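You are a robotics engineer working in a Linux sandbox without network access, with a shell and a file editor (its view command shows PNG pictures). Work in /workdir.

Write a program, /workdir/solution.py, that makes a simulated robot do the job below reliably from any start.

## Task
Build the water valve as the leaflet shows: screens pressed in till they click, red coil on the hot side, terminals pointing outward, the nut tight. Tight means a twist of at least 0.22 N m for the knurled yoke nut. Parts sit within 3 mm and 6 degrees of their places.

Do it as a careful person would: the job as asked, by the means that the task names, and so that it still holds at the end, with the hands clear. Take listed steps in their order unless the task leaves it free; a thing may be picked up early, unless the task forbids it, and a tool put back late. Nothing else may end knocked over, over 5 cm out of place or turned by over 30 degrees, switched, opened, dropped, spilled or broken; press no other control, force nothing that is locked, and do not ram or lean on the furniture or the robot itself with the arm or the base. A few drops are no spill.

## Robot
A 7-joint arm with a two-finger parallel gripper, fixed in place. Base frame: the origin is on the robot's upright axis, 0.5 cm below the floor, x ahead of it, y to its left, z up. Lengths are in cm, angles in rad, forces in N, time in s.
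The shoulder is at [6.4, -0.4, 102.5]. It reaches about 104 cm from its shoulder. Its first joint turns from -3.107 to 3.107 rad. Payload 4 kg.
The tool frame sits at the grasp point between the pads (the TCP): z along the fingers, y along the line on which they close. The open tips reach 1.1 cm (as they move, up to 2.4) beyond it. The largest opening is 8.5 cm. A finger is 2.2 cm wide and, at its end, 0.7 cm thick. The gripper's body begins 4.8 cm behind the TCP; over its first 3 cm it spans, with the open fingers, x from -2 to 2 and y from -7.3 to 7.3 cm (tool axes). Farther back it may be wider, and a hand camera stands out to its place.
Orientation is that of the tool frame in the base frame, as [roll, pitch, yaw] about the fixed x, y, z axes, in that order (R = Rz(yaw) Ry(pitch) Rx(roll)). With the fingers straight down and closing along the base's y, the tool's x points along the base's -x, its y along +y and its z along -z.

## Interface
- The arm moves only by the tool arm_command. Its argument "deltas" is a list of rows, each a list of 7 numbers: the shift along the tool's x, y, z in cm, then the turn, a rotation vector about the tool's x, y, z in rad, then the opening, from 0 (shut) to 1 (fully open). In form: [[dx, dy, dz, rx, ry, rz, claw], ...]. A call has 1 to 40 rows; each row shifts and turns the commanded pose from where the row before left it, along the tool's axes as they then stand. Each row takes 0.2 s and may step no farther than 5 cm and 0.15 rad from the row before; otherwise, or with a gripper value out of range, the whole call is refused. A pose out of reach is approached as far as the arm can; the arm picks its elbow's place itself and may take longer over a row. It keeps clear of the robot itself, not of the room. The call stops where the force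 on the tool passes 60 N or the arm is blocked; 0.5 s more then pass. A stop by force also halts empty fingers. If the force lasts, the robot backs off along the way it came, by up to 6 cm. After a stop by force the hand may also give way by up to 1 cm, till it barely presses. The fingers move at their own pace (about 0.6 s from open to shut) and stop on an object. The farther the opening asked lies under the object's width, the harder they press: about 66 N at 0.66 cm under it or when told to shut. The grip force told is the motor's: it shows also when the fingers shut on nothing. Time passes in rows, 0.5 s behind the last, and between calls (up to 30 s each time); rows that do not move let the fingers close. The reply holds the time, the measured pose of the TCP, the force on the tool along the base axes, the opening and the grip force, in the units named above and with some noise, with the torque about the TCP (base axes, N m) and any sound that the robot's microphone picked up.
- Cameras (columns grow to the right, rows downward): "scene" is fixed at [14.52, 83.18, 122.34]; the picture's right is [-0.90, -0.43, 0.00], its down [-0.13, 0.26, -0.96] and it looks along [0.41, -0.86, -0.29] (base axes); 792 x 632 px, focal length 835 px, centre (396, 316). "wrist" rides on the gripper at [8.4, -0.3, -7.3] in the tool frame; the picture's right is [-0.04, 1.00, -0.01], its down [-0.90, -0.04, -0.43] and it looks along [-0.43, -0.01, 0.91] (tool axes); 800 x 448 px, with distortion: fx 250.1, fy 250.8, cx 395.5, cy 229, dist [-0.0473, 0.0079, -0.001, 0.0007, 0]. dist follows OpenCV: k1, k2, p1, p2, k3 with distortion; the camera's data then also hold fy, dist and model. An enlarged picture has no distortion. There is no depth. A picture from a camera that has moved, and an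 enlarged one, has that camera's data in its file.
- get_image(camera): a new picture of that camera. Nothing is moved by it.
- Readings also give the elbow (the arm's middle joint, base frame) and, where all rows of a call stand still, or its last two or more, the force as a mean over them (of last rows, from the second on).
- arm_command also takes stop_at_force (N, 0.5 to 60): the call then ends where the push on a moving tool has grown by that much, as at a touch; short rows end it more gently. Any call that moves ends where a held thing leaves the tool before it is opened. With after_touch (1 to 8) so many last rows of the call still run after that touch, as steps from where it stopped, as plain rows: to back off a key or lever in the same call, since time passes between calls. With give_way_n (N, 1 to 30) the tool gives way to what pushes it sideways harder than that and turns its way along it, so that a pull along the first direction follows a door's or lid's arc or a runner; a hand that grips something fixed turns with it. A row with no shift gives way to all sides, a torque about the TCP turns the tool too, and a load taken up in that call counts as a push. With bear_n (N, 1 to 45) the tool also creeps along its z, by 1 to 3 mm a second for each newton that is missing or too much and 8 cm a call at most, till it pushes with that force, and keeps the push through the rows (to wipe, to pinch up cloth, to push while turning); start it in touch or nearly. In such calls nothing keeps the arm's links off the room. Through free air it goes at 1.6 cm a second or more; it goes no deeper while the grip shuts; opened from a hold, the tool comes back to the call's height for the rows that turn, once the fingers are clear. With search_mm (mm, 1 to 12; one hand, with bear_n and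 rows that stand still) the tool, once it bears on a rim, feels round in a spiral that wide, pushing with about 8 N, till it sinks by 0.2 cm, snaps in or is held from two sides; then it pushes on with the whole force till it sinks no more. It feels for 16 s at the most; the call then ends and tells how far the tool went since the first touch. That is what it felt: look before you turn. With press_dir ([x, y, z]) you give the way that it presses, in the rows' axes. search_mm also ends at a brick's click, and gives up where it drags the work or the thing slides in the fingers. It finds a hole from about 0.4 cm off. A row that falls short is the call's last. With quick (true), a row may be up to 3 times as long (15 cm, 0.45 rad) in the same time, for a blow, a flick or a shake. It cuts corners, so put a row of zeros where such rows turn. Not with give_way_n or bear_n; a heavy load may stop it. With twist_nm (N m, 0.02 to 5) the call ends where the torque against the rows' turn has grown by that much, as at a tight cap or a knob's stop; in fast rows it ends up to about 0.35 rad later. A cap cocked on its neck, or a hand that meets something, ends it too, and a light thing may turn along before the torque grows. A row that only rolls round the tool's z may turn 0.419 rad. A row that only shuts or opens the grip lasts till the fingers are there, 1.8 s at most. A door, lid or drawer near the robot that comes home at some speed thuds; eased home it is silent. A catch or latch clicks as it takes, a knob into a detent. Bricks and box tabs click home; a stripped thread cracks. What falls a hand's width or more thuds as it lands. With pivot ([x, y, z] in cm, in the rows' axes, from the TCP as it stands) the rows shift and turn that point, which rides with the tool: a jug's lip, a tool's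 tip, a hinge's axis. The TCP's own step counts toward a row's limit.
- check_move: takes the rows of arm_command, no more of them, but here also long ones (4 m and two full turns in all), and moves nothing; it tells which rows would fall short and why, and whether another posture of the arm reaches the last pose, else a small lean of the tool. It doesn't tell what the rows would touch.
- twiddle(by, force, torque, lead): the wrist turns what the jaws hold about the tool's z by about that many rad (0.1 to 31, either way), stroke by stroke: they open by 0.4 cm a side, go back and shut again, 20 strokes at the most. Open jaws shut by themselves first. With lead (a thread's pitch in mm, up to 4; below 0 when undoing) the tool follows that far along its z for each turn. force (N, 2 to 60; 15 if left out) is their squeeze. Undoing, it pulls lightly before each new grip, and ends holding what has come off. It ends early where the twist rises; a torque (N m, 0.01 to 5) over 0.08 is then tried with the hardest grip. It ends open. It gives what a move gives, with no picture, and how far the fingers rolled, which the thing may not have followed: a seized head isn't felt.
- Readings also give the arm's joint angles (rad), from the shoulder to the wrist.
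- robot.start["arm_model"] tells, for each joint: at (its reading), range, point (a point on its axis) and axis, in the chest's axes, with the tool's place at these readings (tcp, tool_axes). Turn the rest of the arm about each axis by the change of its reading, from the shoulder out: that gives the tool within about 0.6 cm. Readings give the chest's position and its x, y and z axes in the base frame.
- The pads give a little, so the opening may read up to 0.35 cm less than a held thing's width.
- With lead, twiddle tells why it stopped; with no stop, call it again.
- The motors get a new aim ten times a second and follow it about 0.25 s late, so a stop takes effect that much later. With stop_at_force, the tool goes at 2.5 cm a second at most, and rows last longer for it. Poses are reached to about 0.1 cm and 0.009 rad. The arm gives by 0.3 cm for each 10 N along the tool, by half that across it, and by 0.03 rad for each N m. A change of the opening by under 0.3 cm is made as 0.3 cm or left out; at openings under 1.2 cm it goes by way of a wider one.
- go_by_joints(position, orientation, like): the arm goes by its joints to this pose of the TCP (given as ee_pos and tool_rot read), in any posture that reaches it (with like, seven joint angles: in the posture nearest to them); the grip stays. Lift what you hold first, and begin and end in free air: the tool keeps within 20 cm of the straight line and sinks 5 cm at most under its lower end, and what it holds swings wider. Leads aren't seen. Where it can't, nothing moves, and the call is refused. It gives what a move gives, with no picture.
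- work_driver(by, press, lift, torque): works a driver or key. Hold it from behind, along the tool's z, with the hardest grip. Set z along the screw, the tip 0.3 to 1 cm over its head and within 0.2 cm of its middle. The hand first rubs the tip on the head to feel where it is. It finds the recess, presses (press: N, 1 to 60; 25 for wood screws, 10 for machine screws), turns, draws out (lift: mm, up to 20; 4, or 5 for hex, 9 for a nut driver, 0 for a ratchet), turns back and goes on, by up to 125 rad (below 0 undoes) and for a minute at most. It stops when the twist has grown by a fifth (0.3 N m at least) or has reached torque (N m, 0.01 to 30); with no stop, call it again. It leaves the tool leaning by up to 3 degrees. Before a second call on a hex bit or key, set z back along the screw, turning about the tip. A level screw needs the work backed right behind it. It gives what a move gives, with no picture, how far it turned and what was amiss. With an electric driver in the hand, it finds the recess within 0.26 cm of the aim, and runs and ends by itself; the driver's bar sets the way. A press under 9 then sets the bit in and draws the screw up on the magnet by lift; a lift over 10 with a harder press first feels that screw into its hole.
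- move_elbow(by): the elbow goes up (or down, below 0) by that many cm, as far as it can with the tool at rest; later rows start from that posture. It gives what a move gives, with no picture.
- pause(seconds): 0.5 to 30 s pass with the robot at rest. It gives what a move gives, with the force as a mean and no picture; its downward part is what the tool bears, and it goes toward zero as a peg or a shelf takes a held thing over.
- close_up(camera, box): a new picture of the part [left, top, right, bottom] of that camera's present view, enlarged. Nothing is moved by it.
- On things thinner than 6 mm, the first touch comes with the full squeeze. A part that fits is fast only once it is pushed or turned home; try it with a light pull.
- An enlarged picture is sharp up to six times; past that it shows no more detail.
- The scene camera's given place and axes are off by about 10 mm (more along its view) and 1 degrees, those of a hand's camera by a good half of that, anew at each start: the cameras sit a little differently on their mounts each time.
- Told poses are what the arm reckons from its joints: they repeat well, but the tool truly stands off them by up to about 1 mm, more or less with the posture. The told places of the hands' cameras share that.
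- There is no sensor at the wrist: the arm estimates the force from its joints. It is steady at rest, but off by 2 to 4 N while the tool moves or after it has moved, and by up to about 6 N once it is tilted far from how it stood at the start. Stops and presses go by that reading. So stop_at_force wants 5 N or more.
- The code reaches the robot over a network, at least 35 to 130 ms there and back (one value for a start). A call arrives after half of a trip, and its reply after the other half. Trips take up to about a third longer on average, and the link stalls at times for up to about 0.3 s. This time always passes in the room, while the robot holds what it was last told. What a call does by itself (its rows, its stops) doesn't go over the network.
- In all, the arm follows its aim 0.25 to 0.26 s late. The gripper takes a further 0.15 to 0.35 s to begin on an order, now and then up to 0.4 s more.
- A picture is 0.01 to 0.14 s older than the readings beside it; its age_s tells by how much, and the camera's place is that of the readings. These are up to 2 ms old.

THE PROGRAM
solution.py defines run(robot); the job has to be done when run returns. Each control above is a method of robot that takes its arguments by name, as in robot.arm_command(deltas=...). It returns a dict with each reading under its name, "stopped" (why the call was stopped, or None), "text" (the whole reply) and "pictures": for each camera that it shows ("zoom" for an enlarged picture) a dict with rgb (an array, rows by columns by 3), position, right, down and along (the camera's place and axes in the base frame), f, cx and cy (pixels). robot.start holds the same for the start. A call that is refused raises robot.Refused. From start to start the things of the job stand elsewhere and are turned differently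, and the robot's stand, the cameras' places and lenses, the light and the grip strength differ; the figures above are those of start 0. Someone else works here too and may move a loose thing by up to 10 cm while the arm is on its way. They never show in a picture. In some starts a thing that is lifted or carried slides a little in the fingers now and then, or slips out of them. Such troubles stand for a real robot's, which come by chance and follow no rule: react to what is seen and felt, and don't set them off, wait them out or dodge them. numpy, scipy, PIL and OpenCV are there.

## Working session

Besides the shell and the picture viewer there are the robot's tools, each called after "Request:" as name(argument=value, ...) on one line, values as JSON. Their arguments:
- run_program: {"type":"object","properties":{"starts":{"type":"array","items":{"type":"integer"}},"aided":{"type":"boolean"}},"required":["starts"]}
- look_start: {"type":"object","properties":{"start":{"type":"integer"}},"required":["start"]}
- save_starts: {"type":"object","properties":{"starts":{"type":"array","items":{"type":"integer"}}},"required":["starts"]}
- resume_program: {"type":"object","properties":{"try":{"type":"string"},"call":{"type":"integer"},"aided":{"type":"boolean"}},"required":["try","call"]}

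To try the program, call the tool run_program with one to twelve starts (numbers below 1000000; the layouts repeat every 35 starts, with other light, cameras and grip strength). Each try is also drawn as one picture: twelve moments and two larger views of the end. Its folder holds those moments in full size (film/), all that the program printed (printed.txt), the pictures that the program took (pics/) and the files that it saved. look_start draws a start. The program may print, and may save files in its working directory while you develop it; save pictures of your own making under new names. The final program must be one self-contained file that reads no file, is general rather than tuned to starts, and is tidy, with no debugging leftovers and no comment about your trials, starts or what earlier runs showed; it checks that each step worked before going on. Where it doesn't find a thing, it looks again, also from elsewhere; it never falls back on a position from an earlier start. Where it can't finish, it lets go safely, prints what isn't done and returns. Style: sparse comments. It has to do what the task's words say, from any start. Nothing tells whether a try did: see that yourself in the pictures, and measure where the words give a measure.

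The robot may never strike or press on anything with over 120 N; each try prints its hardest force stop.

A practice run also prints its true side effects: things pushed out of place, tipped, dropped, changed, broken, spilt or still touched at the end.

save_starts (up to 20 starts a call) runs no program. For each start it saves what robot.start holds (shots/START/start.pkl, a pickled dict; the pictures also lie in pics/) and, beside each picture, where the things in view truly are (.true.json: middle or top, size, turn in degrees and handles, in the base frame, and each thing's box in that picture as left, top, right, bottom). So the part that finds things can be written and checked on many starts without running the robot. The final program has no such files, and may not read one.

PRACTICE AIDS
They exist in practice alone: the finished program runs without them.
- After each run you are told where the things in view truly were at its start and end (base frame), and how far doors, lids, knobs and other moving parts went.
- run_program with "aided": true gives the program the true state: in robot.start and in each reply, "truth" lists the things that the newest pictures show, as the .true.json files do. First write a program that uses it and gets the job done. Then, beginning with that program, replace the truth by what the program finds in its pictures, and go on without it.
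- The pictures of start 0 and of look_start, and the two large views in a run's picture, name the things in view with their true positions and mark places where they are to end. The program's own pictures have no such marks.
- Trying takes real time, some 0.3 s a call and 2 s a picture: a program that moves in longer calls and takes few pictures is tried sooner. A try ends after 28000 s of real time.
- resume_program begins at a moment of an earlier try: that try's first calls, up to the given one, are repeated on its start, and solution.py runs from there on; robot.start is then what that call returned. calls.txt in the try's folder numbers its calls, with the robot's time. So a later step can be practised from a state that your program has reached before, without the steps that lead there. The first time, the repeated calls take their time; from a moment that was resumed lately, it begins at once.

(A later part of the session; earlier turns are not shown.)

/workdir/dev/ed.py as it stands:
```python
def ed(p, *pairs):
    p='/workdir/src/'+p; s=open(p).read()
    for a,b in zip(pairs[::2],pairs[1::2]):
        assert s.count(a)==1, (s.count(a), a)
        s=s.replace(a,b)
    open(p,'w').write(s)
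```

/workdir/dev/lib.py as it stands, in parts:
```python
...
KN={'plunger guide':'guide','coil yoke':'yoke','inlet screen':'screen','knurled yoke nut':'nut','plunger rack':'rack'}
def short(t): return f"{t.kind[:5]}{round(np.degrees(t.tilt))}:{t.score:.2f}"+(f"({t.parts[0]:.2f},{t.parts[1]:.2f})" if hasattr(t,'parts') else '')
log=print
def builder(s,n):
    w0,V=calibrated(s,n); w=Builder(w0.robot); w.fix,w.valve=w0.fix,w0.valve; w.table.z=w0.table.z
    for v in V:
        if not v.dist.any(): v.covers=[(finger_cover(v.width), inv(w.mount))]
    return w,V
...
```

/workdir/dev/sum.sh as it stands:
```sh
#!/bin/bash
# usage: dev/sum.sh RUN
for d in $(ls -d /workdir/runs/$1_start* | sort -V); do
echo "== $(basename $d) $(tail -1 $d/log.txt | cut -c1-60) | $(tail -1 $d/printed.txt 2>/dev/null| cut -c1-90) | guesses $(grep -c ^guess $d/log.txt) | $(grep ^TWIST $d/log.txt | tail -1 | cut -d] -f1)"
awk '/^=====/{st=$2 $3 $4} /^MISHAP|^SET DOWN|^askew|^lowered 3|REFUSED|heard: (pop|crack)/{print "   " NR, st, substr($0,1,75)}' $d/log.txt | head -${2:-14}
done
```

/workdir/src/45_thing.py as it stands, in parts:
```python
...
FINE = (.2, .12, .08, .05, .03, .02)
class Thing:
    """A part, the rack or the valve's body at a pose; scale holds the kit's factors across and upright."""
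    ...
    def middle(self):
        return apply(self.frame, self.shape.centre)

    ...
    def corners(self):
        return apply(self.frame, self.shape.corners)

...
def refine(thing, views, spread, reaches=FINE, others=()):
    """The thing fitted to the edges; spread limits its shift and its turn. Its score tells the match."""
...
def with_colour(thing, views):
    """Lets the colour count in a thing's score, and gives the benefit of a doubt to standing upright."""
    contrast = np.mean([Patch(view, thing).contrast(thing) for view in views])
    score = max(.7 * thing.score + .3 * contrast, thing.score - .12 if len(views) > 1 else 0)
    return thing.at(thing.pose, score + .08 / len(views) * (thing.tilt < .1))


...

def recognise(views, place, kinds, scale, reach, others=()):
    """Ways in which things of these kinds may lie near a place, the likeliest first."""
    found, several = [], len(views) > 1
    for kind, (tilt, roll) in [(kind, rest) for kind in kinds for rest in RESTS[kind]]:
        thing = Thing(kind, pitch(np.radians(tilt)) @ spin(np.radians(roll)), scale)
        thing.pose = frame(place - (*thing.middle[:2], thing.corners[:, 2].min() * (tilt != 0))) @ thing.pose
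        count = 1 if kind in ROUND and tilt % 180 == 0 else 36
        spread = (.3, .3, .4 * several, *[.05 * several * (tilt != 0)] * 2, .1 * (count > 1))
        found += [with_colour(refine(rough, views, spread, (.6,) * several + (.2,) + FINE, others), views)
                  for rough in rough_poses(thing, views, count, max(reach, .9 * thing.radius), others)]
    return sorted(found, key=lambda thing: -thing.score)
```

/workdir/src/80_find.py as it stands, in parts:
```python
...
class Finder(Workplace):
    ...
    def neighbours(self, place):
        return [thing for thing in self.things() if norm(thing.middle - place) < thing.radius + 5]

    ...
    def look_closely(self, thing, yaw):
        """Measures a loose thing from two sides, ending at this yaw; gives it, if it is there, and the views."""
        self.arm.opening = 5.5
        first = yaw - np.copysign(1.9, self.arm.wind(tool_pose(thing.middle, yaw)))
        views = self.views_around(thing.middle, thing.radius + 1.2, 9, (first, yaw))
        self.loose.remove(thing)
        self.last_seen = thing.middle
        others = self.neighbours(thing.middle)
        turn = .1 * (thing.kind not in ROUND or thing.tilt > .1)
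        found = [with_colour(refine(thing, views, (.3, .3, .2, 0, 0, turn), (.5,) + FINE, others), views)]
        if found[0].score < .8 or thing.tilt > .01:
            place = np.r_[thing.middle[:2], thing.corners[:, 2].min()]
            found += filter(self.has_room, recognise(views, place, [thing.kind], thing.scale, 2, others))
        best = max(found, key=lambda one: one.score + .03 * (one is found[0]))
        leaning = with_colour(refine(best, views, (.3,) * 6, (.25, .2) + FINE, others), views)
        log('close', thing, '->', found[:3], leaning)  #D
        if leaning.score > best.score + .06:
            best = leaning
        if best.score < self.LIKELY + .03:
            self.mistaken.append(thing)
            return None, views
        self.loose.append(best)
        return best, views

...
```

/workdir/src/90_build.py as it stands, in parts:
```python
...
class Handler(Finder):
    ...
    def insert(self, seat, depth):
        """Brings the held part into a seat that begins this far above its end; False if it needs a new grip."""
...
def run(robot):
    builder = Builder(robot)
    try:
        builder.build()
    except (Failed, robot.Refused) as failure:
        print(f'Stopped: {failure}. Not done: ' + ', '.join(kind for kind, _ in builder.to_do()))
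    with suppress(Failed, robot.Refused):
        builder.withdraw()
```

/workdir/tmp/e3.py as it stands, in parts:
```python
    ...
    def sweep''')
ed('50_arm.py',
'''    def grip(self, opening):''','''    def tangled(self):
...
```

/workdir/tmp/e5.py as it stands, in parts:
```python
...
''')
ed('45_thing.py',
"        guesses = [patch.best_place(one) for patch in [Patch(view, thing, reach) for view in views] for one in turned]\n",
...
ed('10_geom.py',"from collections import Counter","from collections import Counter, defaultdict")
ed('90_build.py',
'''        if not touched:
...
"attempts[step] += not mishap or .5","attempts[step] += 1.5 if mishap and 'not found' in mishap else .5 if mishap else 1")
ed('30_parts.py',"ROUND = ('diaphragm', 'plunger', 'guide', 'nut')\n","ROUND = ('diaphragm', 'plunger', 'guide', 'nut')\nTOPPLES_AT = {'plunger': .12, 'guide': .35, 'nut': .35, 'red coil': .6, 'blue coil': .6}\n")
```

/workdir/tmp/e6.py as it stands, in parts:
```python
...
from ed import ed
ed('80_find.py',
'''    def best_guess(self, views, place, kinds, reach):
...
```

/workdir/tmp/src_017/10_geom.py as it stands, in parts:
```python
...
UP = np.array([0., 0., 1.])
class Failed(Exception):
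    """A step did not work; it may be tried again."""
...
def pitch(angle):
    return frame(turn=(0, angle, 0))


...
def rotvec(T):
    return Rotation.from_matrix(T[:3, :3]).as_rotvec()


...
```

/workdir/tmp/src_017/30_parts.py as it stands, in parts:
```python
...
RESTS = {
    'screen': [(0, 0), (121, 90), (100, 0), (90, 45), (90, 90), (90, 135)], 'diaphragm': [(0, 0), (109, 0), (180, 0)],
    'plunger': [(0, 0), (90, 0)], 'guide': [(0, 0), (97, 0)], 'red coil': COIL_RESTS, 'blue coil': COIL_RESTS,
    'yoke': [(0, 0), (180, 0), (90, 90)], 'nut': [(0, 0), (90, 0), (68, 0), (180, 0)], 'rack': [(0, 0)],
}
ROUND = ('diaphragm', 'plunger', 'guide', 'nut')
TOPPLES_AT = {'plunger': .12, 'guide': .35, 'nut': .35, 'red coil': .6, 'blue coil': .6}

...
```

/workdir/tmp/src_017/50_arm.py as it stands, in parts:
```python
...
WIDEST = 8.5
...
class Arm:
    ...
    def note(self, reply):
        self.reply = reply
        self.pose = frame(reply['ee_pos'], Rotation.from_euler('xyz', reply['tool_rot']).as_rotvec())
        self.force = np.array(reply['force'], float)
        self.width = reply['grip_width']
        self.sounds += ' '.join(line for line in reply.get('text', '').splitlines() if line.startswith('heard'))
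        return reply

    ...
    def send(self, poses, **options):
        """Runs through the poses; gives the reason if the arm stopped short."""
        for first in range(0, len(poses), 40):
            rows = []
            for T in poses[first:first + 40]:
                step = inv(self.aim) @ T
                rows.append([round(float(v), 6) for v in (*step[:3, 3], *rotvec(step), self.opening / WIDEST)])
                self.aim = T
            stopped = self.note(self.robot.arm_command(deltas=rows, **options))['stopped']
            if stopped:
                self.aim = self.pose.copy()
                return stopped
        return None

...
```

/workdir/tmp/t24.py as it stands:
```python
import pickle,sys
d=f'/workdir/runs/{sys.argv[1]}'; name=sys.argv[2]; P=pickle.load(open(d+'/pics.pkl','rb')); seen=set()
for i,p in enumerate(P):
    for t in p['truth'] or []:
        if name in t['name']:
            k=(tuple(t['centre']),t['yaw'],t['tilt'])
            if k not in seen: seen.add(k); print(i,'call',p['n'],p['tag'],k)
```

```bash
cd /workdir && python3 - <<'E'
import sys; sys.path.insert(0,'dev')
from ed import ed
ed('30_parts.py',
"TOPPLES_AT = ","""LEANING = {kind: [(tilt, roll) for tilt in (20, 40, 60, 80, 135, 155) for roll in ((0,) if kind in ROUND else (0, 90))]
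           for kind in RESTS}
TOPPLES_AT = """)
ed('45_thing.py',
"def recognise(views, place, kinds, scale, reach, others=()):","def recognise(views, place, kinds, scale, reach, others, rests=RESTS):",
"for rest in RESTS[kind]]:","for rest in rests[kind]]:")
ed('80_find.py',
'''        if found[0].score < .8 or thing.tilt > .01:
            place = np.r_[thing.middle[:2], thing.corners[:, 2].min()]
            found += filter(self.has_room, recognise(views, place, [thing.kind], thing.scale, 2, others))
''','''        place = np.r_[thing.middle[:2], thing.corners[:, 2].min()]
        if found[0].score < .8 or thing.tilt > .01:
            found += filter(self.has_room, recognise(views, place, [thing.kind], thing.scale, 2, others))
        if .3 < max(one.score for one in found) < self.FAIR:
            found += filter(self.has_room, recognise(views, place, [thing.kind], thing.scale, 2, others, LEANING))
''')
E
cat > tmp/t32.py <<'E'
exec(open('/workdir/dev/lib.py').read())
import re,time
cv2.setNumThreads(1); log=lambda *a:0
for run in sys.argv[1:]:
    n,s=run.split('_start'); n=n[-3:]; w=None; P=[]
    for line in open(run+'/log.txt'):
        m=re.match(r'# \d+ PIC (\d+)',line)
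        if m: P.append(int(m[1]))
        m=re.match(r'close ([a-z ]+)(\d+):[-.\d]+@\[(.*?)\] -> \[(.*)\] ',line)
        if m and .3<max(map(float,re.findall(r':([-.\d]+)@',m[4])))<.62:
            if w is None: w,V=builder(int(s),n)
            k=m[1]; p=np.array(m[3].split(),float); views=[V[i] for i in P[-2:]]
            T=[(t['centre'],t['tilt']) for t in views[1].truth or [] if KN.get(t['name'],t['name'])==k and norm(np.array(t['centre'])-p)<3]
            th=Thing(k,pitch(np.radians(int(m[2]))),w.valve.scale); pl=p+(th.corners[:,2].min()-th.middle[2])*UP; t0=time.process_time()
            f=list(filter(w.has_room,recognise(views,pl,[k],w.valve.scale,2,w.neighbours(pl),LEANING)))[:1]
            g=f and with_colour(refine(f[0], views, (.3,) * 6, (.25, .2) + FINE, w.neighbours(pl)), views)
            print(run[-11:],line.split(']] ')[-1].strip(),'=>',f,g and short(g),T,round(time.process_time()-t0),flush=True)
E
(python3 tmp/t32.py runs/018_start* runs/015_start* > tmp/a.txt 2>&1 &  python3 tmp/t32.py runs/017_start* runs/016_start* > tmp/b.txt 2>&1; wait); cat tmp/a.txt tmp/b.txt | cut -c1-200
```

```text
018_start19 diaphragm108:0.61@[64.9  7.1 72.7] => [diaphragm23:0.49@[64.6  7.1 72.9]] diaph24:0.48 [([64.8, 7.3, 72.9], 113)] 4
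018_start31 diaphragm113:0.43@[52.1 15.8 85.1] => [diaphragm80:0.61@[51.9 16.5 85.7]] diaph80:0.61 [([52.1, 16.2, 85.3], 79)] 4
018_start31 diaphragm114:0.43@[52.1 15.8 85.2] => [diaphragm80:0.51@[52.  16.3 85.5]] diaph81:0.52 [([52.1, 16.2, 85.3], 79)] 4
018_start35 blue coil179:0.63@[63.  -3.3 89.6] => [blue coil20:0.45@[63.4 -3.5 90.2]] blue 19:0.46 [([63.8, -3.5, 89.4], 0)] 8
015_start28 diaphragm15:0.34@[49.7 21.9 70.7] => [diaphragm156:0.28@[50.  21.4 71.5]] diaph159:0.29 [] 4
017_start17 plunger2:0.54@[64.9 -7.2 83.5] => [plunger158:0.74@[63.9 -6.5 83.5]] plung161:0.71 [] 4
017_start17 plunger91:0.54@[ 54.1 -38.9  82.6] => [plunger59:0.47@[ 54.  -39.   82.9]] plung61:0.47 [] 4
017_start17 plunger87:0.62@[ 50.1 -32.   82.6] => [plunger40:0.44@[ 50.4 -31.9  83.2]] plung40:0.46 [] 4
017_start17 plunger84:0.51@[ 54.1 -38.8  82.7] => [plunger59:0.47@[ 53.9 -38.9  83. ]] plung63:0.49 [] 4
017_start25 plunger89:0.45@[ 52.  -11.1  78.5] => [plunger82:0.50@[ 52.1 -11.1  78.5]] plung88:0.51 [] 4
017_start25 plunger92:0.45@[ 52.1 -11.1  78.5] => [plunger79:0.50@[ 52.1 -11.1  78.5]] plung78:0.50 [] 4
017_start25 plunger90:0.35@[ 67.6 -10.1  78.3] => [plunger39:0.29@[69.1 -9.5 79.3]] plung41:0.31 [] 4
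017_start25 plunger91:0.60@[ 47.5 -19.   78.1] => [plunger79:0.48@[ 47.6 -18.9  78.4]] plung84:0.49 [] 4
017_start25 plunger103:0.35@[67.6  6.8 78.5] => [plunger78:0.41@[67.6  6.9 78.5]] plung74:0.39 [] 4
017_start37 screen109:0.75@[52.9 10.3 76. ] => [screen136:0.54@[52.9 10.3 75.7]] scree136:0.55 [([52.9, 10.3, 76.0], 109)] 8
016_start10 diaphragm179:0.33@[46.9 27.2 84.7] => [diaphragm155:0.30@[46.4 27.2 85.1]] diaph156:0.34 [([45.6, 26.3, 83.0], 111)] 3
016_start10 diaphragm0:0.91@[ 45.4 -26.3  82.8] => [diaphragm20:0.41@[ 46.  -26.4  83.8]] diaph9:0.45 [([45.4, -26.3, 82.7], 0)] 4
016_start11 plunger6:0.39@[96.3 40.1 76. ] => [plunger40:0.39@[98.2 39.6 76. ]] plung39:0.39 [] 4
016_start12 guide117:0.89@[64.6 10.4 70.4] => [guide138:0.48@[65.2 10.  71.5]] guide141:0.45 [([64.7, 10.3, 70.4], 117)] 4
016_start13 screen31:0.60@[66.5  0.7 79.4] => [screen20:0.24@[68.4  1.8 78.9]] scree23:0.28 [([66.5, 0.7, 79.3], 22)] 8
016_start13 diaphragm7:0.29@[64.5 10.8 74.1] => [diaphragm155:0.25@[64.5 10.7 74.4]] diaph153:0.12 [] 4
016_start17 screen86:0.32@[65.8 -1.9 85.3] => [screen80:0.21@[64.1 -0.2 85.4]] scree81:0.21 [([67.0, -2.2, 87.7], 0)] 8
016_start21 yoke90:0.53@[ 84.1 -16.3  79.5] => [] [] [] 8
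016_start22 diaphragm102:0.63@[61.3 30.5 82.7] => [diaphragm133:0.52@[61.3 30.4 82.7]] diaph116:0.61 [([61.3, 30.3, 82.8], 111)] 4
016_start22 diaphragm113:0.63@[62.8 29.4 82.6] => [diaphragm156:0.40@[63.  29.6 82.7]] diaph157:0.39 [([63.0, 29.7, 82.9], 111)] 4
016_start22 diaphragm13:0.26@[59.7 16.7 82. ] => [diaphragm135:0.26@[61.  15.2 82.5]] diaph136:0.23 [] 4
```

```bash
cd /workdir && python3 - <<'E'
import sys; sys.path.insert(0,'dev')
from ed import ed
ed('30_parts.py',
"""LEANING = {kind: [(tilt, roll) for tilt in (20, 40, 60, 80, 135, 155) for roll in ((0,) if kind in ROUND else (0, 90))]
           for kind in RESTS}
TOPPLES_AT = ""","TOPPLES_AT = ")
ed('45_thing.py',
"def recognise(views, place, kinds, scale, reach, others, rests=RESTS):","def recognise(views, place, kinds, scale, reach, others=()):",
"for rest in rests[kind]]:","for rest in RESTS[kind]]:")
ed('80_find.py',
'''        place = np.r_[thing.middle[:2], thing.corners[:, 2].min()]
        if found[0].score < .8 or thing.tilt > .01:
            found += filter(self.has_room, recognise(views, place, [thing.kind], thing.scale, 2, others))
        if .3 < max(one.score for one in found) < self.FAIR:
            found += filter(self.has_room, recognise(views, place, [thing.kind], thing.scale, 2, others, LEANING))
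''','''        if found[0].score < .8 or thing.tilt > .01:
            place = np.r_[thing.middle[:2], thing.corners[:, 2].min()]
            found += filter(self.has_room, recognise(views, place, [thing.kind], thing.scale, 2, others))
''')
ed('50_arm.py',
'''            rows = []
            for T in poses[first:first + 40]:
                step = inv(self.aim) @ T
                rows.append([round(float(v), 6) for v in (*step[:3, 3], *rotvec(step), self.opening / WIDEST)])
                self.aim = T
            stopped = self.note(self.robot.arm_command(deltas=rows, **options))['stopped']
            if stopped:
                self.aim = self.pose.copy()
                return stopped
''','''            way = [self.aim] + poses[first:first + 40]
            steps = [inv(A) @ B for A, B in zip(way, way[1:])]
            rows = [[round(float(v), 6) for v in (*step[:3, 3], *rotvec(step), self.opening / WIDEST)] for step in steps]
            try:
                stopped = self.note(self.robot.arm_command(deltas=rows, **options))['stopped']
            except self.robot.Refused as refusal:
                raise Failed(f'a move was refused ({refusal})') from refusal
            self.aim = self.pose.copy() if stopped else way[-1]
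            if stopped:
                return stopped
''')
ed('90_build.py',
"    except (Failed, robot.Refused) as failure:\n","    except Exception as failure:\n")
E
grep -n "\.send(" src/*.py | cut -c1-150; dev/build.sh log main
```

```text
src/50_arm.py:125:        stopped = self.send(poses[1:] + [goals[-1]], **options)
src/50_arm.py:143:        self.send([self.aim] * 2)
src/90_build.py:58:            arm.send([frame(.8 * miss) @ arm.aim] * 2)
src/90_build.py:196:                arm.send([arm.aim] * 3, bear_n=9, search_mm=3, press_dir=(-arm.aim[2, :3]).tolist())
src/90_build.py:262:                arm.send([arm.aim] * 6, bear_n=force, press_dir=(-arm.aim[2, :3]).tolist())
src/90_build.py:265:            arm.send([raised(arm.aim, -.1 * i) for i in (1, 2, 3, 3)])
src/90_build.py:298:        self.arm.send([self.arm.aim @ spin(turn)] * 2)
src/90_build.py:323:        arm.send([stud @ spin(-turn) @ inv(stud) @ arm.aim for turn in turns], bear_n=6)
src/90_build.py:423:        arm.send([arm.aim] * 3)
```

Request:
run_program(starts=[1052,1054,1057,1058,1062,1066,1072,1078,1079,1084], aided=true)

```text
start 1052: the program ran to its end; ended at 1080 s after 566 calls; force stops 0; side effects: none; picture: runs/019_start1052/film.png
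truly, at the start (base frame, cm): diaphragm middle [61.4, 33.2, 76.1], turned -78.0 degrees; plunger middle [52.8, 36.0, 77.1], turned -71.0 degrees; plunger guide middle [66.6, 29.2, 78.1], turned -145.0 degrees; red coil middle [50.3, 11.4, 76.6], turned 146.0 degrees; diaphragm middle [55.2, 54.9, 76.1], turned 171.0 degrees; plunger middle [51.9, 32.1, 77.1], turned -5.0 degrees; plunger guide middle [55.0, 25.0, 78.1], turned -108.0 degrees; blue coil middle [71.7, 0.2, 76.6], turned 61.0 degrees; coil yoke middle [59.2, 3.5, 75.9], turned -68.0 degrees; inlet screen middle [71.9, 31.9, 76.3], turned -160.0 degrees; inlet screen middle [56.6, 13.0, 76.3], turned 117.0 degrees; knurled yoke nut middle [47.0, 19.1, 76.6], turned -110.0 degrees; lid middle [68.4, -24.5, 86.4], turned -22.0 degrees; stain powder tub middle [68.4, -24.5, 80.9], turned -22.0 degrees
truly, at the end (base frame, cm): plunger guide middle [67.7, 17.2, 81.3], turned -84.0 degrees; red coil middle [67.7, 17.8, 81.8], turned 90.0 degrees; plunger guide middle [67.6, 11.8, 81.3], turned 122.0 degrees; blue coil middle [67.6, 11.2, 81.8], turned -90.0 degrees; coil yoke middle [67.7, 14.5, 83.6], turned 90.0 degrees; inlet screen middle [62.9, 11.8, 80.7], turned 90.0 degrees; inlet screen middle [63.0, 17.2, 80.7], turned -90.0 degrees; knurled yoke nut middle [67.7, 14.5, 84.6], turned -39.0 degrees

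start 1054: the program ran to its end; ended at 920 s after 445 calls; force stops 0; side effects: none; picture: runs/019_start1054/film.png
truly, at the start (base frame, cm): diaphragm middle [72.9, 19.1, 66.5], turned 103.0 degrees; plunger middle [61.5, 27.3, 67.5], turned -98.0 degrees; plunger guide middle [69.9, 21.5, 66.6], turned 136.0 degrees; red coil middle [55.2, 18.4, 67.0], turned -31.0 degrees; diaphragm middle [55.0, 5.1, 66.5], turned 71.0 degrees; plunger middle [63.0, 23.4, 67.5], turned 56.0 degrees; plunger guide middle [73.7, 23.9, 68.4], turned 91.0 degrees; blue coil middle [68.9, -10.2, 67.0], turned 175.0 degrees; coil yoke middle [77.8, -17.5, 66.2], turned 146.0 degrees; inlet screen middle [56.6, 29.7, 66.7], turned -145.0 degrees; inlet screen middle [61.4, -3.3, 66.7], turned -154.0 degrees; knurled yoke nut middle [77.6, 28.2, 66.9], turned -140.0 degrees; plunger rack middle [62.2, 25.3, 66.4], turned -70.0 degrees
truly, at the end (base frame, cm): plunger guide middle [74.2, 4.7, 71.6], turned 168.0 degrees; red coil middle [73.5, 11.1, 72.1], turned 96.0 degrees; plunger guide middle [73.6, 10.5, 71.6], turned 171.0 degrees; blue coil middle [74.3, 4.0, 72.1], turned -85.0 degrees; coil yoke middle [73.9, 7.6, 73.9], turned -84.0 degrees; inlet screen middle [69.2, 4.3, 71.0], turned 96.0 degrees; inlet screen middle [68.6, 9.9, 71.0], turned -84.0 degrees; knurled yoke nut middle [73.8, 7.6, 74.8], turned -18.0 degrees

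start 1057: the program ran to its end; ended at 1133 s after 565 calls; force stops 0; side effects: none; picture: runs/019_start1057/film.png
truly, at the start (base frame, cm): diaphragm middle [38.8, 16.5, 80.6], turned -144.0 degrees; plunger middle [33.0, 38.0, 81.6], turned -77.0 degrees; plunger guide middle [4.1, 32.2, 82.6], turned 108.0 degrees; red coil middle [30.3, 56.3, 81.1], turned 103.0 degrees; diaphragm middle [43.4, 10.3, 80.6], turned 77.0 degrees; plunger middle [34.0, 33.1, 81.6], turned -65.0 degrees; plunger guide middle [45.4, 42.9, 82.6], turned -173.0 degrees; blue coil middle [68.4, 9.7, 81.1], turned -125.0 degrees; coil yoke middle [31.4, 14.8, 80.3], turned 130.0 degrees; inlet screen middle [72.1, 7.2, 80.8], turned -112.0 degrees; inlet screen middle [51.2, 38.9, 80.8], turned 5.0 degrees; knurled yoke nut middle [37.1, 1.9, 81.1], turned 170.0 degrees; lid middle [15.7, 65.7, 96.6], turned -10.0 degrees; plunger rack middle [33.5, 35.6, 80.5], turned -79.0 degrees; penetrating oil can middle [15.7, 65.7, 88.7], turned -10.0 degrees
truly, at the end (base frame, cm): plunger guide middle [54.6, 20.0, 86.0], turned -25.0 degrees; red coil middle [49.0, 25.3, 86.5], turned 136.0 degrees; diaphragm middle [54.6, 20.1, 83.7], turned 40.0 degrees; plunger guide middle [49.6, 24.8, 86.0], turned -82.0 degrees; blue coil middle [55.3, 19.4, 86.5], turned -43.0 degrees; coil yoke middle [52.1, 22.4, 88.4], turned -44.0 degrees; inlet screen middle [50.5, 15.7, 85.4], turned 137.0 degrees; inlet screen middle [45.5, 20.3, 85.4], turned 137.0 degrees; knurled yoke nut middle [52.1, 22.4, 89.4], turned -80.0 degrees; plunger rack middle [33.5, 35.6, 80.5], turned -79.0 degrees; valve leaflet middle [73.7, 42.3, 93.1], turned -54.0 degrees

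start 1058: the program ran to its end; ended at 479 s after 269 calls; force stops 0; side effects: none; picture: runs/019_start1058/film.png
truly, at the start (base frame, cm): diaphragm middle [46.2, 39.1, 74.6], turned 97.0 degrees; plunger middle [64.5, 21.6, 75.6], turned 108.0 degrees; plunger guide middle [43.1, 10.1, 76.5], turned -167.0 degrees; red coil middle [54.3, -4.6, 75.5], turned -178.0 degrees; diaphragm middle [92.1, 18.3, 74.6], turned -91.0 degrees; plunger middle [68.0, 18.5, 75.6], turned -65.0 degrees; plunger guide middle [52.3, 25.3, 76.5], turned 10.0 degrees; blue coil middle [56.9, 22.7, 75.1], turned 149.0 degrees; coil yoke middle [58.9, -29.7, 74.4], turned -75.0 degrees; inlet screen middle [46.7, -0.5, 74.8], turned 56.0 degrees; inlet screen middle [57.1, 16.5, 74.8], turned 57.0 degrees; knurled yoke nut middle [51.8, -13.7, 75.0], turned 179.0 degrees; plunger rack middle [66.3, 20.0, 74.5], turned -41.0 degrees
truly, at the end (base frame, cm): diaphragm middle [46.2, 39.1, 74.6], turned 97.0 degrees; plunger middle [64.5, 21.6, 75.6], turned 108.0 degrees; plunger guide middle [43.1, 10.1, 76.5], turned -167.0 degrees; red coil middle [54.3, -4.6, 75.5], turned -178.0 degrees; diaphragm middle [99.2, 12.2, 74.9], turned 135.0 degrees; plunger middle [68.0, 18.5, 75.6], turned -65.0 degrees; plunger guide middle [52.3, 25.3, 76.5], turned 10.0 degrees; blue coil middle [56.9, 22.7, 75.1], turned 149.0 degrees; coil yoke middle [58.9, -29.7, 74.4], turned -75.0 degrees; inlet screen middle [59.3, 1.0, 79.1], turned 85.0 degrees; inlet screen middle [58.8, -5.3, 79.1], turned -94.0 degrees; knurled yoke nut middle [51.8, -13.7, 75.0], turned 179.0 degrees; plunger rack middle [66.3, 20.0, 74.5], turned -41.0 degrees
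Stopped: the arm did not get there. Not done: diaphragm, diaphragm, plunger, plunger, guide, guide, red coil, blue coil, yoke, nut

start 1062: the program ran to its end; ended at 1463 s after 787 calls; force stops 0; side effects: none; picture: runs/019_start1062/film.png
truly, at the start (base frame, cm): diaphragm middle [55.1, 34.9, 68.2], turned 37.0 degrees; plunger middle [68.6, 34.2, 69.1], turned 138.0 degrees; plunger guide middle [72.9, 1.8, 69.9], turned 30.0 degrees; red coil middle [60.1, 0.5, 68.6], turned 71.0 degrees; diaphragm middle [51.3, 17.1, 68.2], turned 159.0 degrees; plunger middle [69.6, 30.0, 69.1], turned -176.0 degrees; plunger guide middle [51.9, 12.3, 69.9], turned 34.0 degrees; blue coil middle [54.2, 25.1, 68.6], turned -43.0 degrees; coil yoke middle [48.0, 8.0, 68.0], turned 4.0 degrees; inlet screen middle [46.4, 16.5, 68.4], turned 17.0 degrees; inlet screen middle [52.9, 1.4, 68.4], turned 171.0 degrees; knurled yoke nut middle [49.3, 28.1, 68.6], turned 127.0 degrees
truly, at the end (base frame, cm): diaphragm middle [67.1, 11.6, 70.9], turned -82.0 degrees; plunger middle [68.8, 19.9, 68.2], turned -176.0 degrees; plunger guide middle [72.9, 1.8, 69.9], turned 30.0 degrees; red coil middle [60.1, 0.5, 68.6], turned 71.0 degrees; diaphragm middle [66.8, 17.5, 70.9], turned 180.0 degrees; plunger middle [66.7, 17.5, 72.1], turned -112.0 degrees; plunger guide middle [51.9, 12.3, 69.9], turned 34.0 degrees; blue coil middle [54.2, 25.1, 68.6], turned -43.0 degrees; coil yoke middle [52.0, -8.0, 68.0], turned -23.0 degrees; inlet screen middle [61.7, 17.2, 72.3], turned 93.0 degrees; inlet screen middle [62.0, 11.3, 72.3], turned 93.0 degrees; knurled yoke nut middle [49.3, 28.1, 68.6], turned 127.0 degrees
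Stopped: the fingers met something beside the plunger. Not done: plunger, guide, guide, red coil, blue coil, yoke, nut

start 1066: the program ran to its end; ended at 962 s after 456 calls; force stops 0; side effects: none; picture: runs/019_start1066/film.png
truly, at the start (base frame, cm): diaphragm middle [42.2, 5.8, 74.4], turned -47.0 degrees; plunger middle [45.1, 19.4, 75.4], turned -103.0 degrees; plunger guide middle [47.8, 33.7, 76.3], turned -10.0 degrees; red coil middle [57.7, 27.1, 74.9], turned -96.0 degrees; diaphragm middle [47.9, -11.6, 74.4], turned -34.0 degrees; plunger middle [48.2, 15.6, 75.4], turned -90.0 degrees; plunger guide middle [53.7, -12.2, 76.3], turned -150.0 degrees; blue coil middle [48.6, 2.0, 74.9], turned 68.0 degrees; coil yoke middle [33.4, 9.2, 74.1], turned -97.0 degrees; inlet screen middle [68.9, -5.3, 74.6], turned 163.0 degrees; inlet screen middle [52.8, 10.5, 75.0], turned 35.0 degrees; knurled yoke nut middle [38.7, 51.3, 74.8], turned -65.0 degrees; plunger rack middle [46.6, 17.5, 74.3], turned -51.0 degrees
truly, at the end (base frame, cm): plunger guide middle [61.4, 14.7, 79.6], turned 40.0 degrees; red coil middle [61.3, 15.6, 80.1], turned 96.0 degrees; diaphragm middle [61.9, 8.1, 77.4], turned -83.0 degrees; plunger guide middle [61.9, 8.1, 79.6], turned 141.0 degrees; blue coil middle [62.1, 7.3, 80.1], turned -85.0 degrees; coil yoke middle [61.7, 11.4, 81.9], turned -84.0 degrees; inlet screen middle [56.2, 7.6, 79.0], turned 95.0 degrees; inlet screen middle [55.6, 14.3, 79.0], turned 95.0 degrees; knurled yoke nut middle [61.7, 11.5, 82.9], turned -131.0 degrees; plunger rack middle [46.6, 17.5, 74.3], turned -51.0 degrees

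start 1072: the program ran to its end; ended at 1199 s after 656 calls; force stops 0; side effects: none; picture: runs/019_start1072/film.png
truly, at the start (base frame, cm): diaphragm middle [40.6, 33.0, 82.5], turned -118.0 degrees; plunger middle [52.0, 33.5, 83.5], turned 104.0 degrees; plunger guide middle [48.5, 15.0, 84.4], turned -74.0 degrees; red coil middle [73.5, 45.6, 83.0], turned -27.0 degrees; diaphragm middle [77.6, 27.1, 82.5], turned -42.0 degrees; plunger middle [53.0, 29.0, 83.5], turned 16.0 degrees; plunger guide middle [64.5, 27.9, 84.4], turned 180.0 degrees; blue coil middle [75.9, 14.3, 83.0], turned 155.0 degrees; coil yoke middle [49.6, -17.5, 82.3], turned 150.0 degrees; inlet screen middle [54.7, -9.1, 82.7], turned 18.0 degrees; inlet screen middle [57.0, 23.6, 82.7], turned -40.0 degrees; knurled yoke nut middle [48.5, -0.1, 82.9], turned 44.0 degrees; wood stain tin middle [67.7, -19.6, 87.8], turned -154.0 degrees
truly, at the end (base frame, cm): plunger guide middle [67.7, 6.2, 87.6], turned 174.0 degrees; red coil middle [67.9, 13.4, 88.0], turned 88.0 degrees; plunger guide middle [67.8, 12.6, 87.6], turned -121.0 degrees; blue coil middle [67.6, 5.5, 88.0], turned -92.0 degrees; coil yoke middle [67.7, 9.4, 89.8], turned -92.0 degrees; inlet screen middle [62.2, 6.4, 87.0], turned -91.0 degrees; inlet screen middle [62.4, 12.6, 87.0], turned 88.0 degrees; knurled yoke nut middle [67.7, 9.4, 90.7], turned 143.0 degrees; wood stain tin middle [67.7, -19.6, 87.8], turned -154.0 degrees

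start 1078: the program ran to its end; ended at 1131 s after 571 calls; force stops 0; side effects: none; picture: runs/019_start1078/film.png
truly, at the start (base frame, cm): diaphragm middle [37.7, 68.4, 71.4], turned -43.0 degrees; plunger middle [37.3, 42.3, 72.3], turned -136.0 degrees; plunger guide middle [29.4, 16.4, 73.2], turned 7.0 degrees; red coil middle [46.0, 50.4, 71.8], turned -147.0 degrees; diaphragm middle [55.4, 45.2, 71.4], turned -128.0 degrees; plunger middle [39.8, 38.8, 72.3], turned 158.0 degrees; plunger guide middle [66.7, 26.1, 73.2], turned 109.0 degrees; blue coil middle [37.8, 20.0, 71.8], turned 123.0 degrees; coil yoke middle [49.7, 10.6, 71.1], turned -146.0 degrees; inlet screen middle [55.6, 9.5, 71.5], turned 7.0 degrees; inlet screen middle [65.1, 19.5, 71.5], turned 42.0 degrees; knurled yoke nut middle [29.5, 34.0, 71.8], turned 52.0 degrees; lid middle [31.3, 55.3, 85.6], turned -39.0 degrees; plunger rack middle [38.5, 40.6, 71.2], turned -54.0 degrees; penetrating oil can middle [31.3, 55.3, 78.5], turned -39.0 degrees
truly, at the end (base frame, cm): diaphragm middle [52.4, 30.1, 74.2], turned -136.0 degrees; plunger guide middle [52.4, 30.1, 76.4], turned -66.0 degrees; red coil middle [47.8, 34.6, 76.8], turned 137.0 degrees; plunger guide middle [48.2, 34.1, 76.4], turned -161.0 degrees; blue coil middle [53.0, 29.6, 76.8], turned -44.0 degrees; coil yoke middle [50.2, 32.1, 78.6], turned -43.0 degrees; inlet screen middle [48.9, 26.5, 75.8], turned -44.0 degrees; inlet screen middle [44.7, 30.5, 75.8], turned 136.0 degrees; knurled yoke nut middle [50.3, 32.1, 79.5], turned 46.0 degrees; lid middle [31.3, 55.3, 85.6], turned -39.0 degrees; plunger rack middle [38.5, 40.6, 71.2], turned -54.0 degrees; penetrating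 oil can middle [31.3, 55.3, 78.5], turned -39.0 degrees; valve leaflet middle [66.8, 54.5, 84.4], turned -41.0 degrees

start 1079: the program ran to its end; ended at 1083 s after 549 calls; force stops 0; side effects: none; picture: runs/019_start1079/film.png
truly, at the start (base frame, cm): diaphragm middle [89.0, -25.2, 75.5], turned -148.0 degrees; plunger middle [70.8, -32.6, 76.4], turned 6.0 degrees; plunger guide middle [47.4, -22.3, 77.3], turned 152.0 degrees; red coil middle [34.1, -35.1, 76.0], turned 125.0 degrees; diaphragm middle [62.9, -23.1, 75.5], turned -109.0 degrees; plunger middle [66.5, -32.7, 76.4], turned 116.0 degrees; plunger guide middle [40.3, -33.2, 77.3], turned -20.0 degrees; blue coil middle [66.7, -42.1, 76.0], turned -106.0 degrees; coil yoke middle [37.5, -67.0, 75.3], turned -27.0 degrees; inlet screen middle [74.6, -23.6, 75.7], turned 79.0 degrees; inlet screen middle [39.9, -49.9, 75.7], turned -83.0 degrees; knurled yoke nut middle [43.9, -27.1, 75.9], turned -129.0 degrees; plunger rack middle [68.6, -32.6, 75.4], turned -178.0 degrees
truly, at the end (base frame, cm): diaphragm middle [52.5, -42.2, 78.4], turned 130.0 degrees; plunger guide middle [52.5, -42.2, 80.5], turned 42.0 degrees; red coil middle [57.7, -37.9, 80.9], turned 41.0 degrees; plunger guide middle [57.1, -38.4, 80.5], turned 65.0 degrees; blue coil middle [52.1, -42.7, 80.9], turned -139.0 degrees; coil yoke middle [54.8, -40.3, 82.6], turned 41.0 degrees; inlet screen middle [49.2, -38.4, 79.9], turned 41.0 degrees; inlet screen middle [53.7, -34.5, 79.9], turned 40.0 degrees; knurled yoke nut middle [54.8, -40.3, 83.5], turned -38.0 degrees

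start 1084: the program ran to its end; ended at 939 s after 507 calls; force stops 0; side effects: none; picture: runs/019_start1084/film.png
truly, at the start (base frame, cm): diaphragm middle [50.9, 11.6, 76.9], turned -131.0 degrees; plunger middle [70.7, 33.9, 77.9], turned 89.0 degrees; plunger guide middle [63.9, 28.4, 78.9], turned -136.0 degrees; red coil middle [46.3, -14.4, 77.4], turned -117.0 degrees; diaphragm middle [79.4, 34.5, 76.9], turned -159.0 degrees; plunger middle [68.8, 29.7, 77.9], turned -102.0 degrees; plunger guide middle [64.0, 18.9, 78.9], turned -78.0 degrees; blue coil middle [62.9, 33.6, 77.4], turned -36.0 degrees; coil yoke middle [57.8, -15.6, 76.6], turned -29.0 degrees; inlet screen middle [78.1, -14.1, 77.0], turned 154.0 degrees; inlet screen middle [61.9, -5.3, 77.0], turned 33.0 degrees; knurled yoke nut middle [49.6, 44.5, 77.3], turned -140.0 degrees; spray bottle middle [66.9, -33.8, 90.2], turned 12.0 degrees
truly, at the end (base frame, cm): plunger guide middle [73.4, 5.7, 82.3], turned 99.0 degrees; red coil middle [74.0, 12.7, 82.8], turned 85.0 degrees; plunger guide middle [73.9, 12.0, 82.3], turned -8.0 degrees; blue coil middle [73.4, 4.9, 82.8], turned -95.0 degrees; coil yoke middle [73.6, 8.9, 84.7], turned 85.0 degrees; inlet screen middle [68.0, 6.2, 81.6], turned 85.0 degrees; inlet screen middle [68.5, 12.4, 81.6], turned 85.0 degrees; knurled yoke nut middle [73.7, 8.8, 85.7], turned -141.0 degrees
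```

```bash
cd /workdir; dev/sum.sh 019 30 | cut -c1-130; python3 tmp/t24.py 019_start1058 diaphragm;  python3 tmp/t24.py 019_start1062 plunger | grep -v "^0 call"
```

```text
== 019_start1052 END real 1400 cpu 75 pics 109 MB 334 |  | guesses 14 | TWIST [0.17 0.13 0.49 0.32 0.25 0.31 0.45
   384 ('guide',-1)None lowered 3 [0.01  0.    1.461] [-1.4  0.3  0.4]
== 019_start1054 END real 997 cpu 76 pics 112 MB 336 |  | guesses 14 | TWIST [0.43 0.69
   334 ('guide',1)None SET DOWN guide6:0.00@[ 58.  -14.   68.4] -3.15 [ 0.368  0.889 -0.27 ] [0.10
   509 ('nut',0)None SET DOWN nut0:0.00@[52.  38.  66.9] -3.64 [ 0.075  0.181 -0.981] [0.375 0.9
== 019_start1057 END real 1373 cpu 97 pics 146 MB 346 |  | guesses 58 | TWIST [0.31 0.21 0.46 0.19 0.75
   408 ('guide',1)None MISHAP the guide is not where it was
== 019_start1058 END real 484 cpu 79 pics 96 MB 338 | Stopped: the arm did not get there. Not done: diaphragm, diaphragm, plunger,
   219 ('diaphragm',1)None MISHAP the diaphragm slipped out of the fingers
   264 ('diaphragm',1)None MISHAP the arm did not get there
   278 ('diaphragm',1)None MISHAP the arm did not get there
   292 ('diaphragm',1)None MISHAP the arm did not get there
   306 ('diaphragm',1)None MISHAP the arm did not get there
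   320 ('diaphragm',1)None MISHAP the arm did not get there
   334 ('diaphragm',1)None MISHAP the arm did not get there
   348 ('diaphragm',1)None MISHAP the arm did not get there
   362 ('diaphragm',1)None MISHAP the arm did not get there
== 019_start1062 END real 1325 cpu 338 pics 334 MB 336 | Stopped: the fingers met something beside the plunger. Not done: plunger,
   310 ('plunger',-1)None MISHAP stopped in row 10: the held thing left the tool; the commanded pose 
   422 ('plunger',-1)None MISHAP the fingers met something beside the plunger
   508 ('plunger',-1)None MISHAP the plunger is not where it was
   518 ('plunger',-1)the askew? plunger24:0.50@[67.  11.4 72. ] [-0.124 -0.176 -0.078]
   648 ('plunger',-1)None MISHAP the fingers met something beside the plunger
   764 ('plunger',-1)None MISHAP the fingers met something beside the plunger
   877 ('plunger',-1)None MISHAP the plunger is not where it was
   1000 ('plunger',-1)None SET DOWN yoke0:0.00@[52. -8. 68.] -4.13 [ 0. -0. -1.] [ 0.924 -0.383  0.   
   1012 ('plunger',-1)None MISHAP the plunger is not where it was
   1106 ('plunger',-1)None MISHAP the fingers met something beside the plunger
   1116 ('plunger',-1)the askew? plunger25:0.56@[67.  11.4 72.1] [-0.143 -0.217  0.021]
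   1232 ('plunger',-1)None MISHAP the fingers met something beside the plunger
== 019_start1066 END real 1170 cpu 159 pics 115 MB 335 |  | guesses 39 | TWIST [0.32 0.51 0.55
== 019_start1072 END real 1359 cpu 112 pics 161 MB 335 |  | guesses 77 | TWIST [0.26 0.31 0.42 0.36 0.35 0.61
   222 ('diaphragm',1)None MISHAP stopped in row 7: the held thing left the tool; the commanded pose i
== 019_start1078 END real 1190 cpu 82 pics 145 MB 336 |  | guesses 16 | TWIST [0.35 0.37 0.49
   226 ('diaphragm',1)None MISHAP stopped in row 18: the held thing left the tool; the commanded pose 
   276 ('diaphragm',1)None SET DOWN diaphragm26:0.00@[62.  16.  71.8] -2.04 [ 0.     0.93  -0.368] [-0
   303 ('diaphragm',1)None MISHAP stopped in row 9: the held thing left the tool; the commanded pose i
   354 ('diaphragm',1)None SET DOWN diaphragm34:0.00@[62.  16.  71.8] -1.18 [ 0.     0.969 -0.247] [-0
   503 ('guide',1)None MISHAP the guide slipped out of the fingers
== 019_start1079 END real 1112 cpu 86 pics 131 MB 337 |  | guesses 16 | TWIST [0.36 0.38 0.44
   251 ('diaphragm',-1)None SET DOWN diaphragm6:0.00@[ 64.  -14.   75.7] -3.85 [ 0.317 -0.131 -0.939] [
   466 ('bluecoil',-1) MISHAP the blue coil slipped out of the fingers
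   499 ('yoke',0)None MISHAP the yoke slipped out of the fingers
   549 ('yoke',0)None SET DOWN yoke34:0.00@[ 32.  -54.   76.3] -0.84 [-0.762 -0.316 -0.565] [ 0.3
   571 ('yoke',0)None SET DOWN yoke34:0.00@[ 32.  -54.   75.9] 6.89 [-0.763 -0.316 -0.565] [ 0.38
== 019_start1084 END real 1041 cpu 79 pics 123 MB 334 |  | guesses 15 | TWIST [0.26 0.51 0.39
   254 ('diaphragm',-1)None SET DOWN diaphragm0:0.00@[54.  26.  76.9] -3.94 [ 0.269  0.111 -0.957] [0.8
   455 ('bluecoil',-1) MISHAP the blue coil is not where it was
0 call 3  ((46.2, 39.1, 74.6), 97.0, 0)
0 call 3  ((92.1, 18.3, 74.6), -91.0, 0)
66 call 175 diaphragm ((99.2, 12.2, 74.9), 135.0, 113)
2 call 7  ((69.1, 32.1, 68.1), -78.0, 0)
77 call 230 plunger ((68.8, 19.9, 68.2), -176.0, 90)
77 call 230 plunger ((66.7, 17.5, 72.1), -112.0, 0)
```

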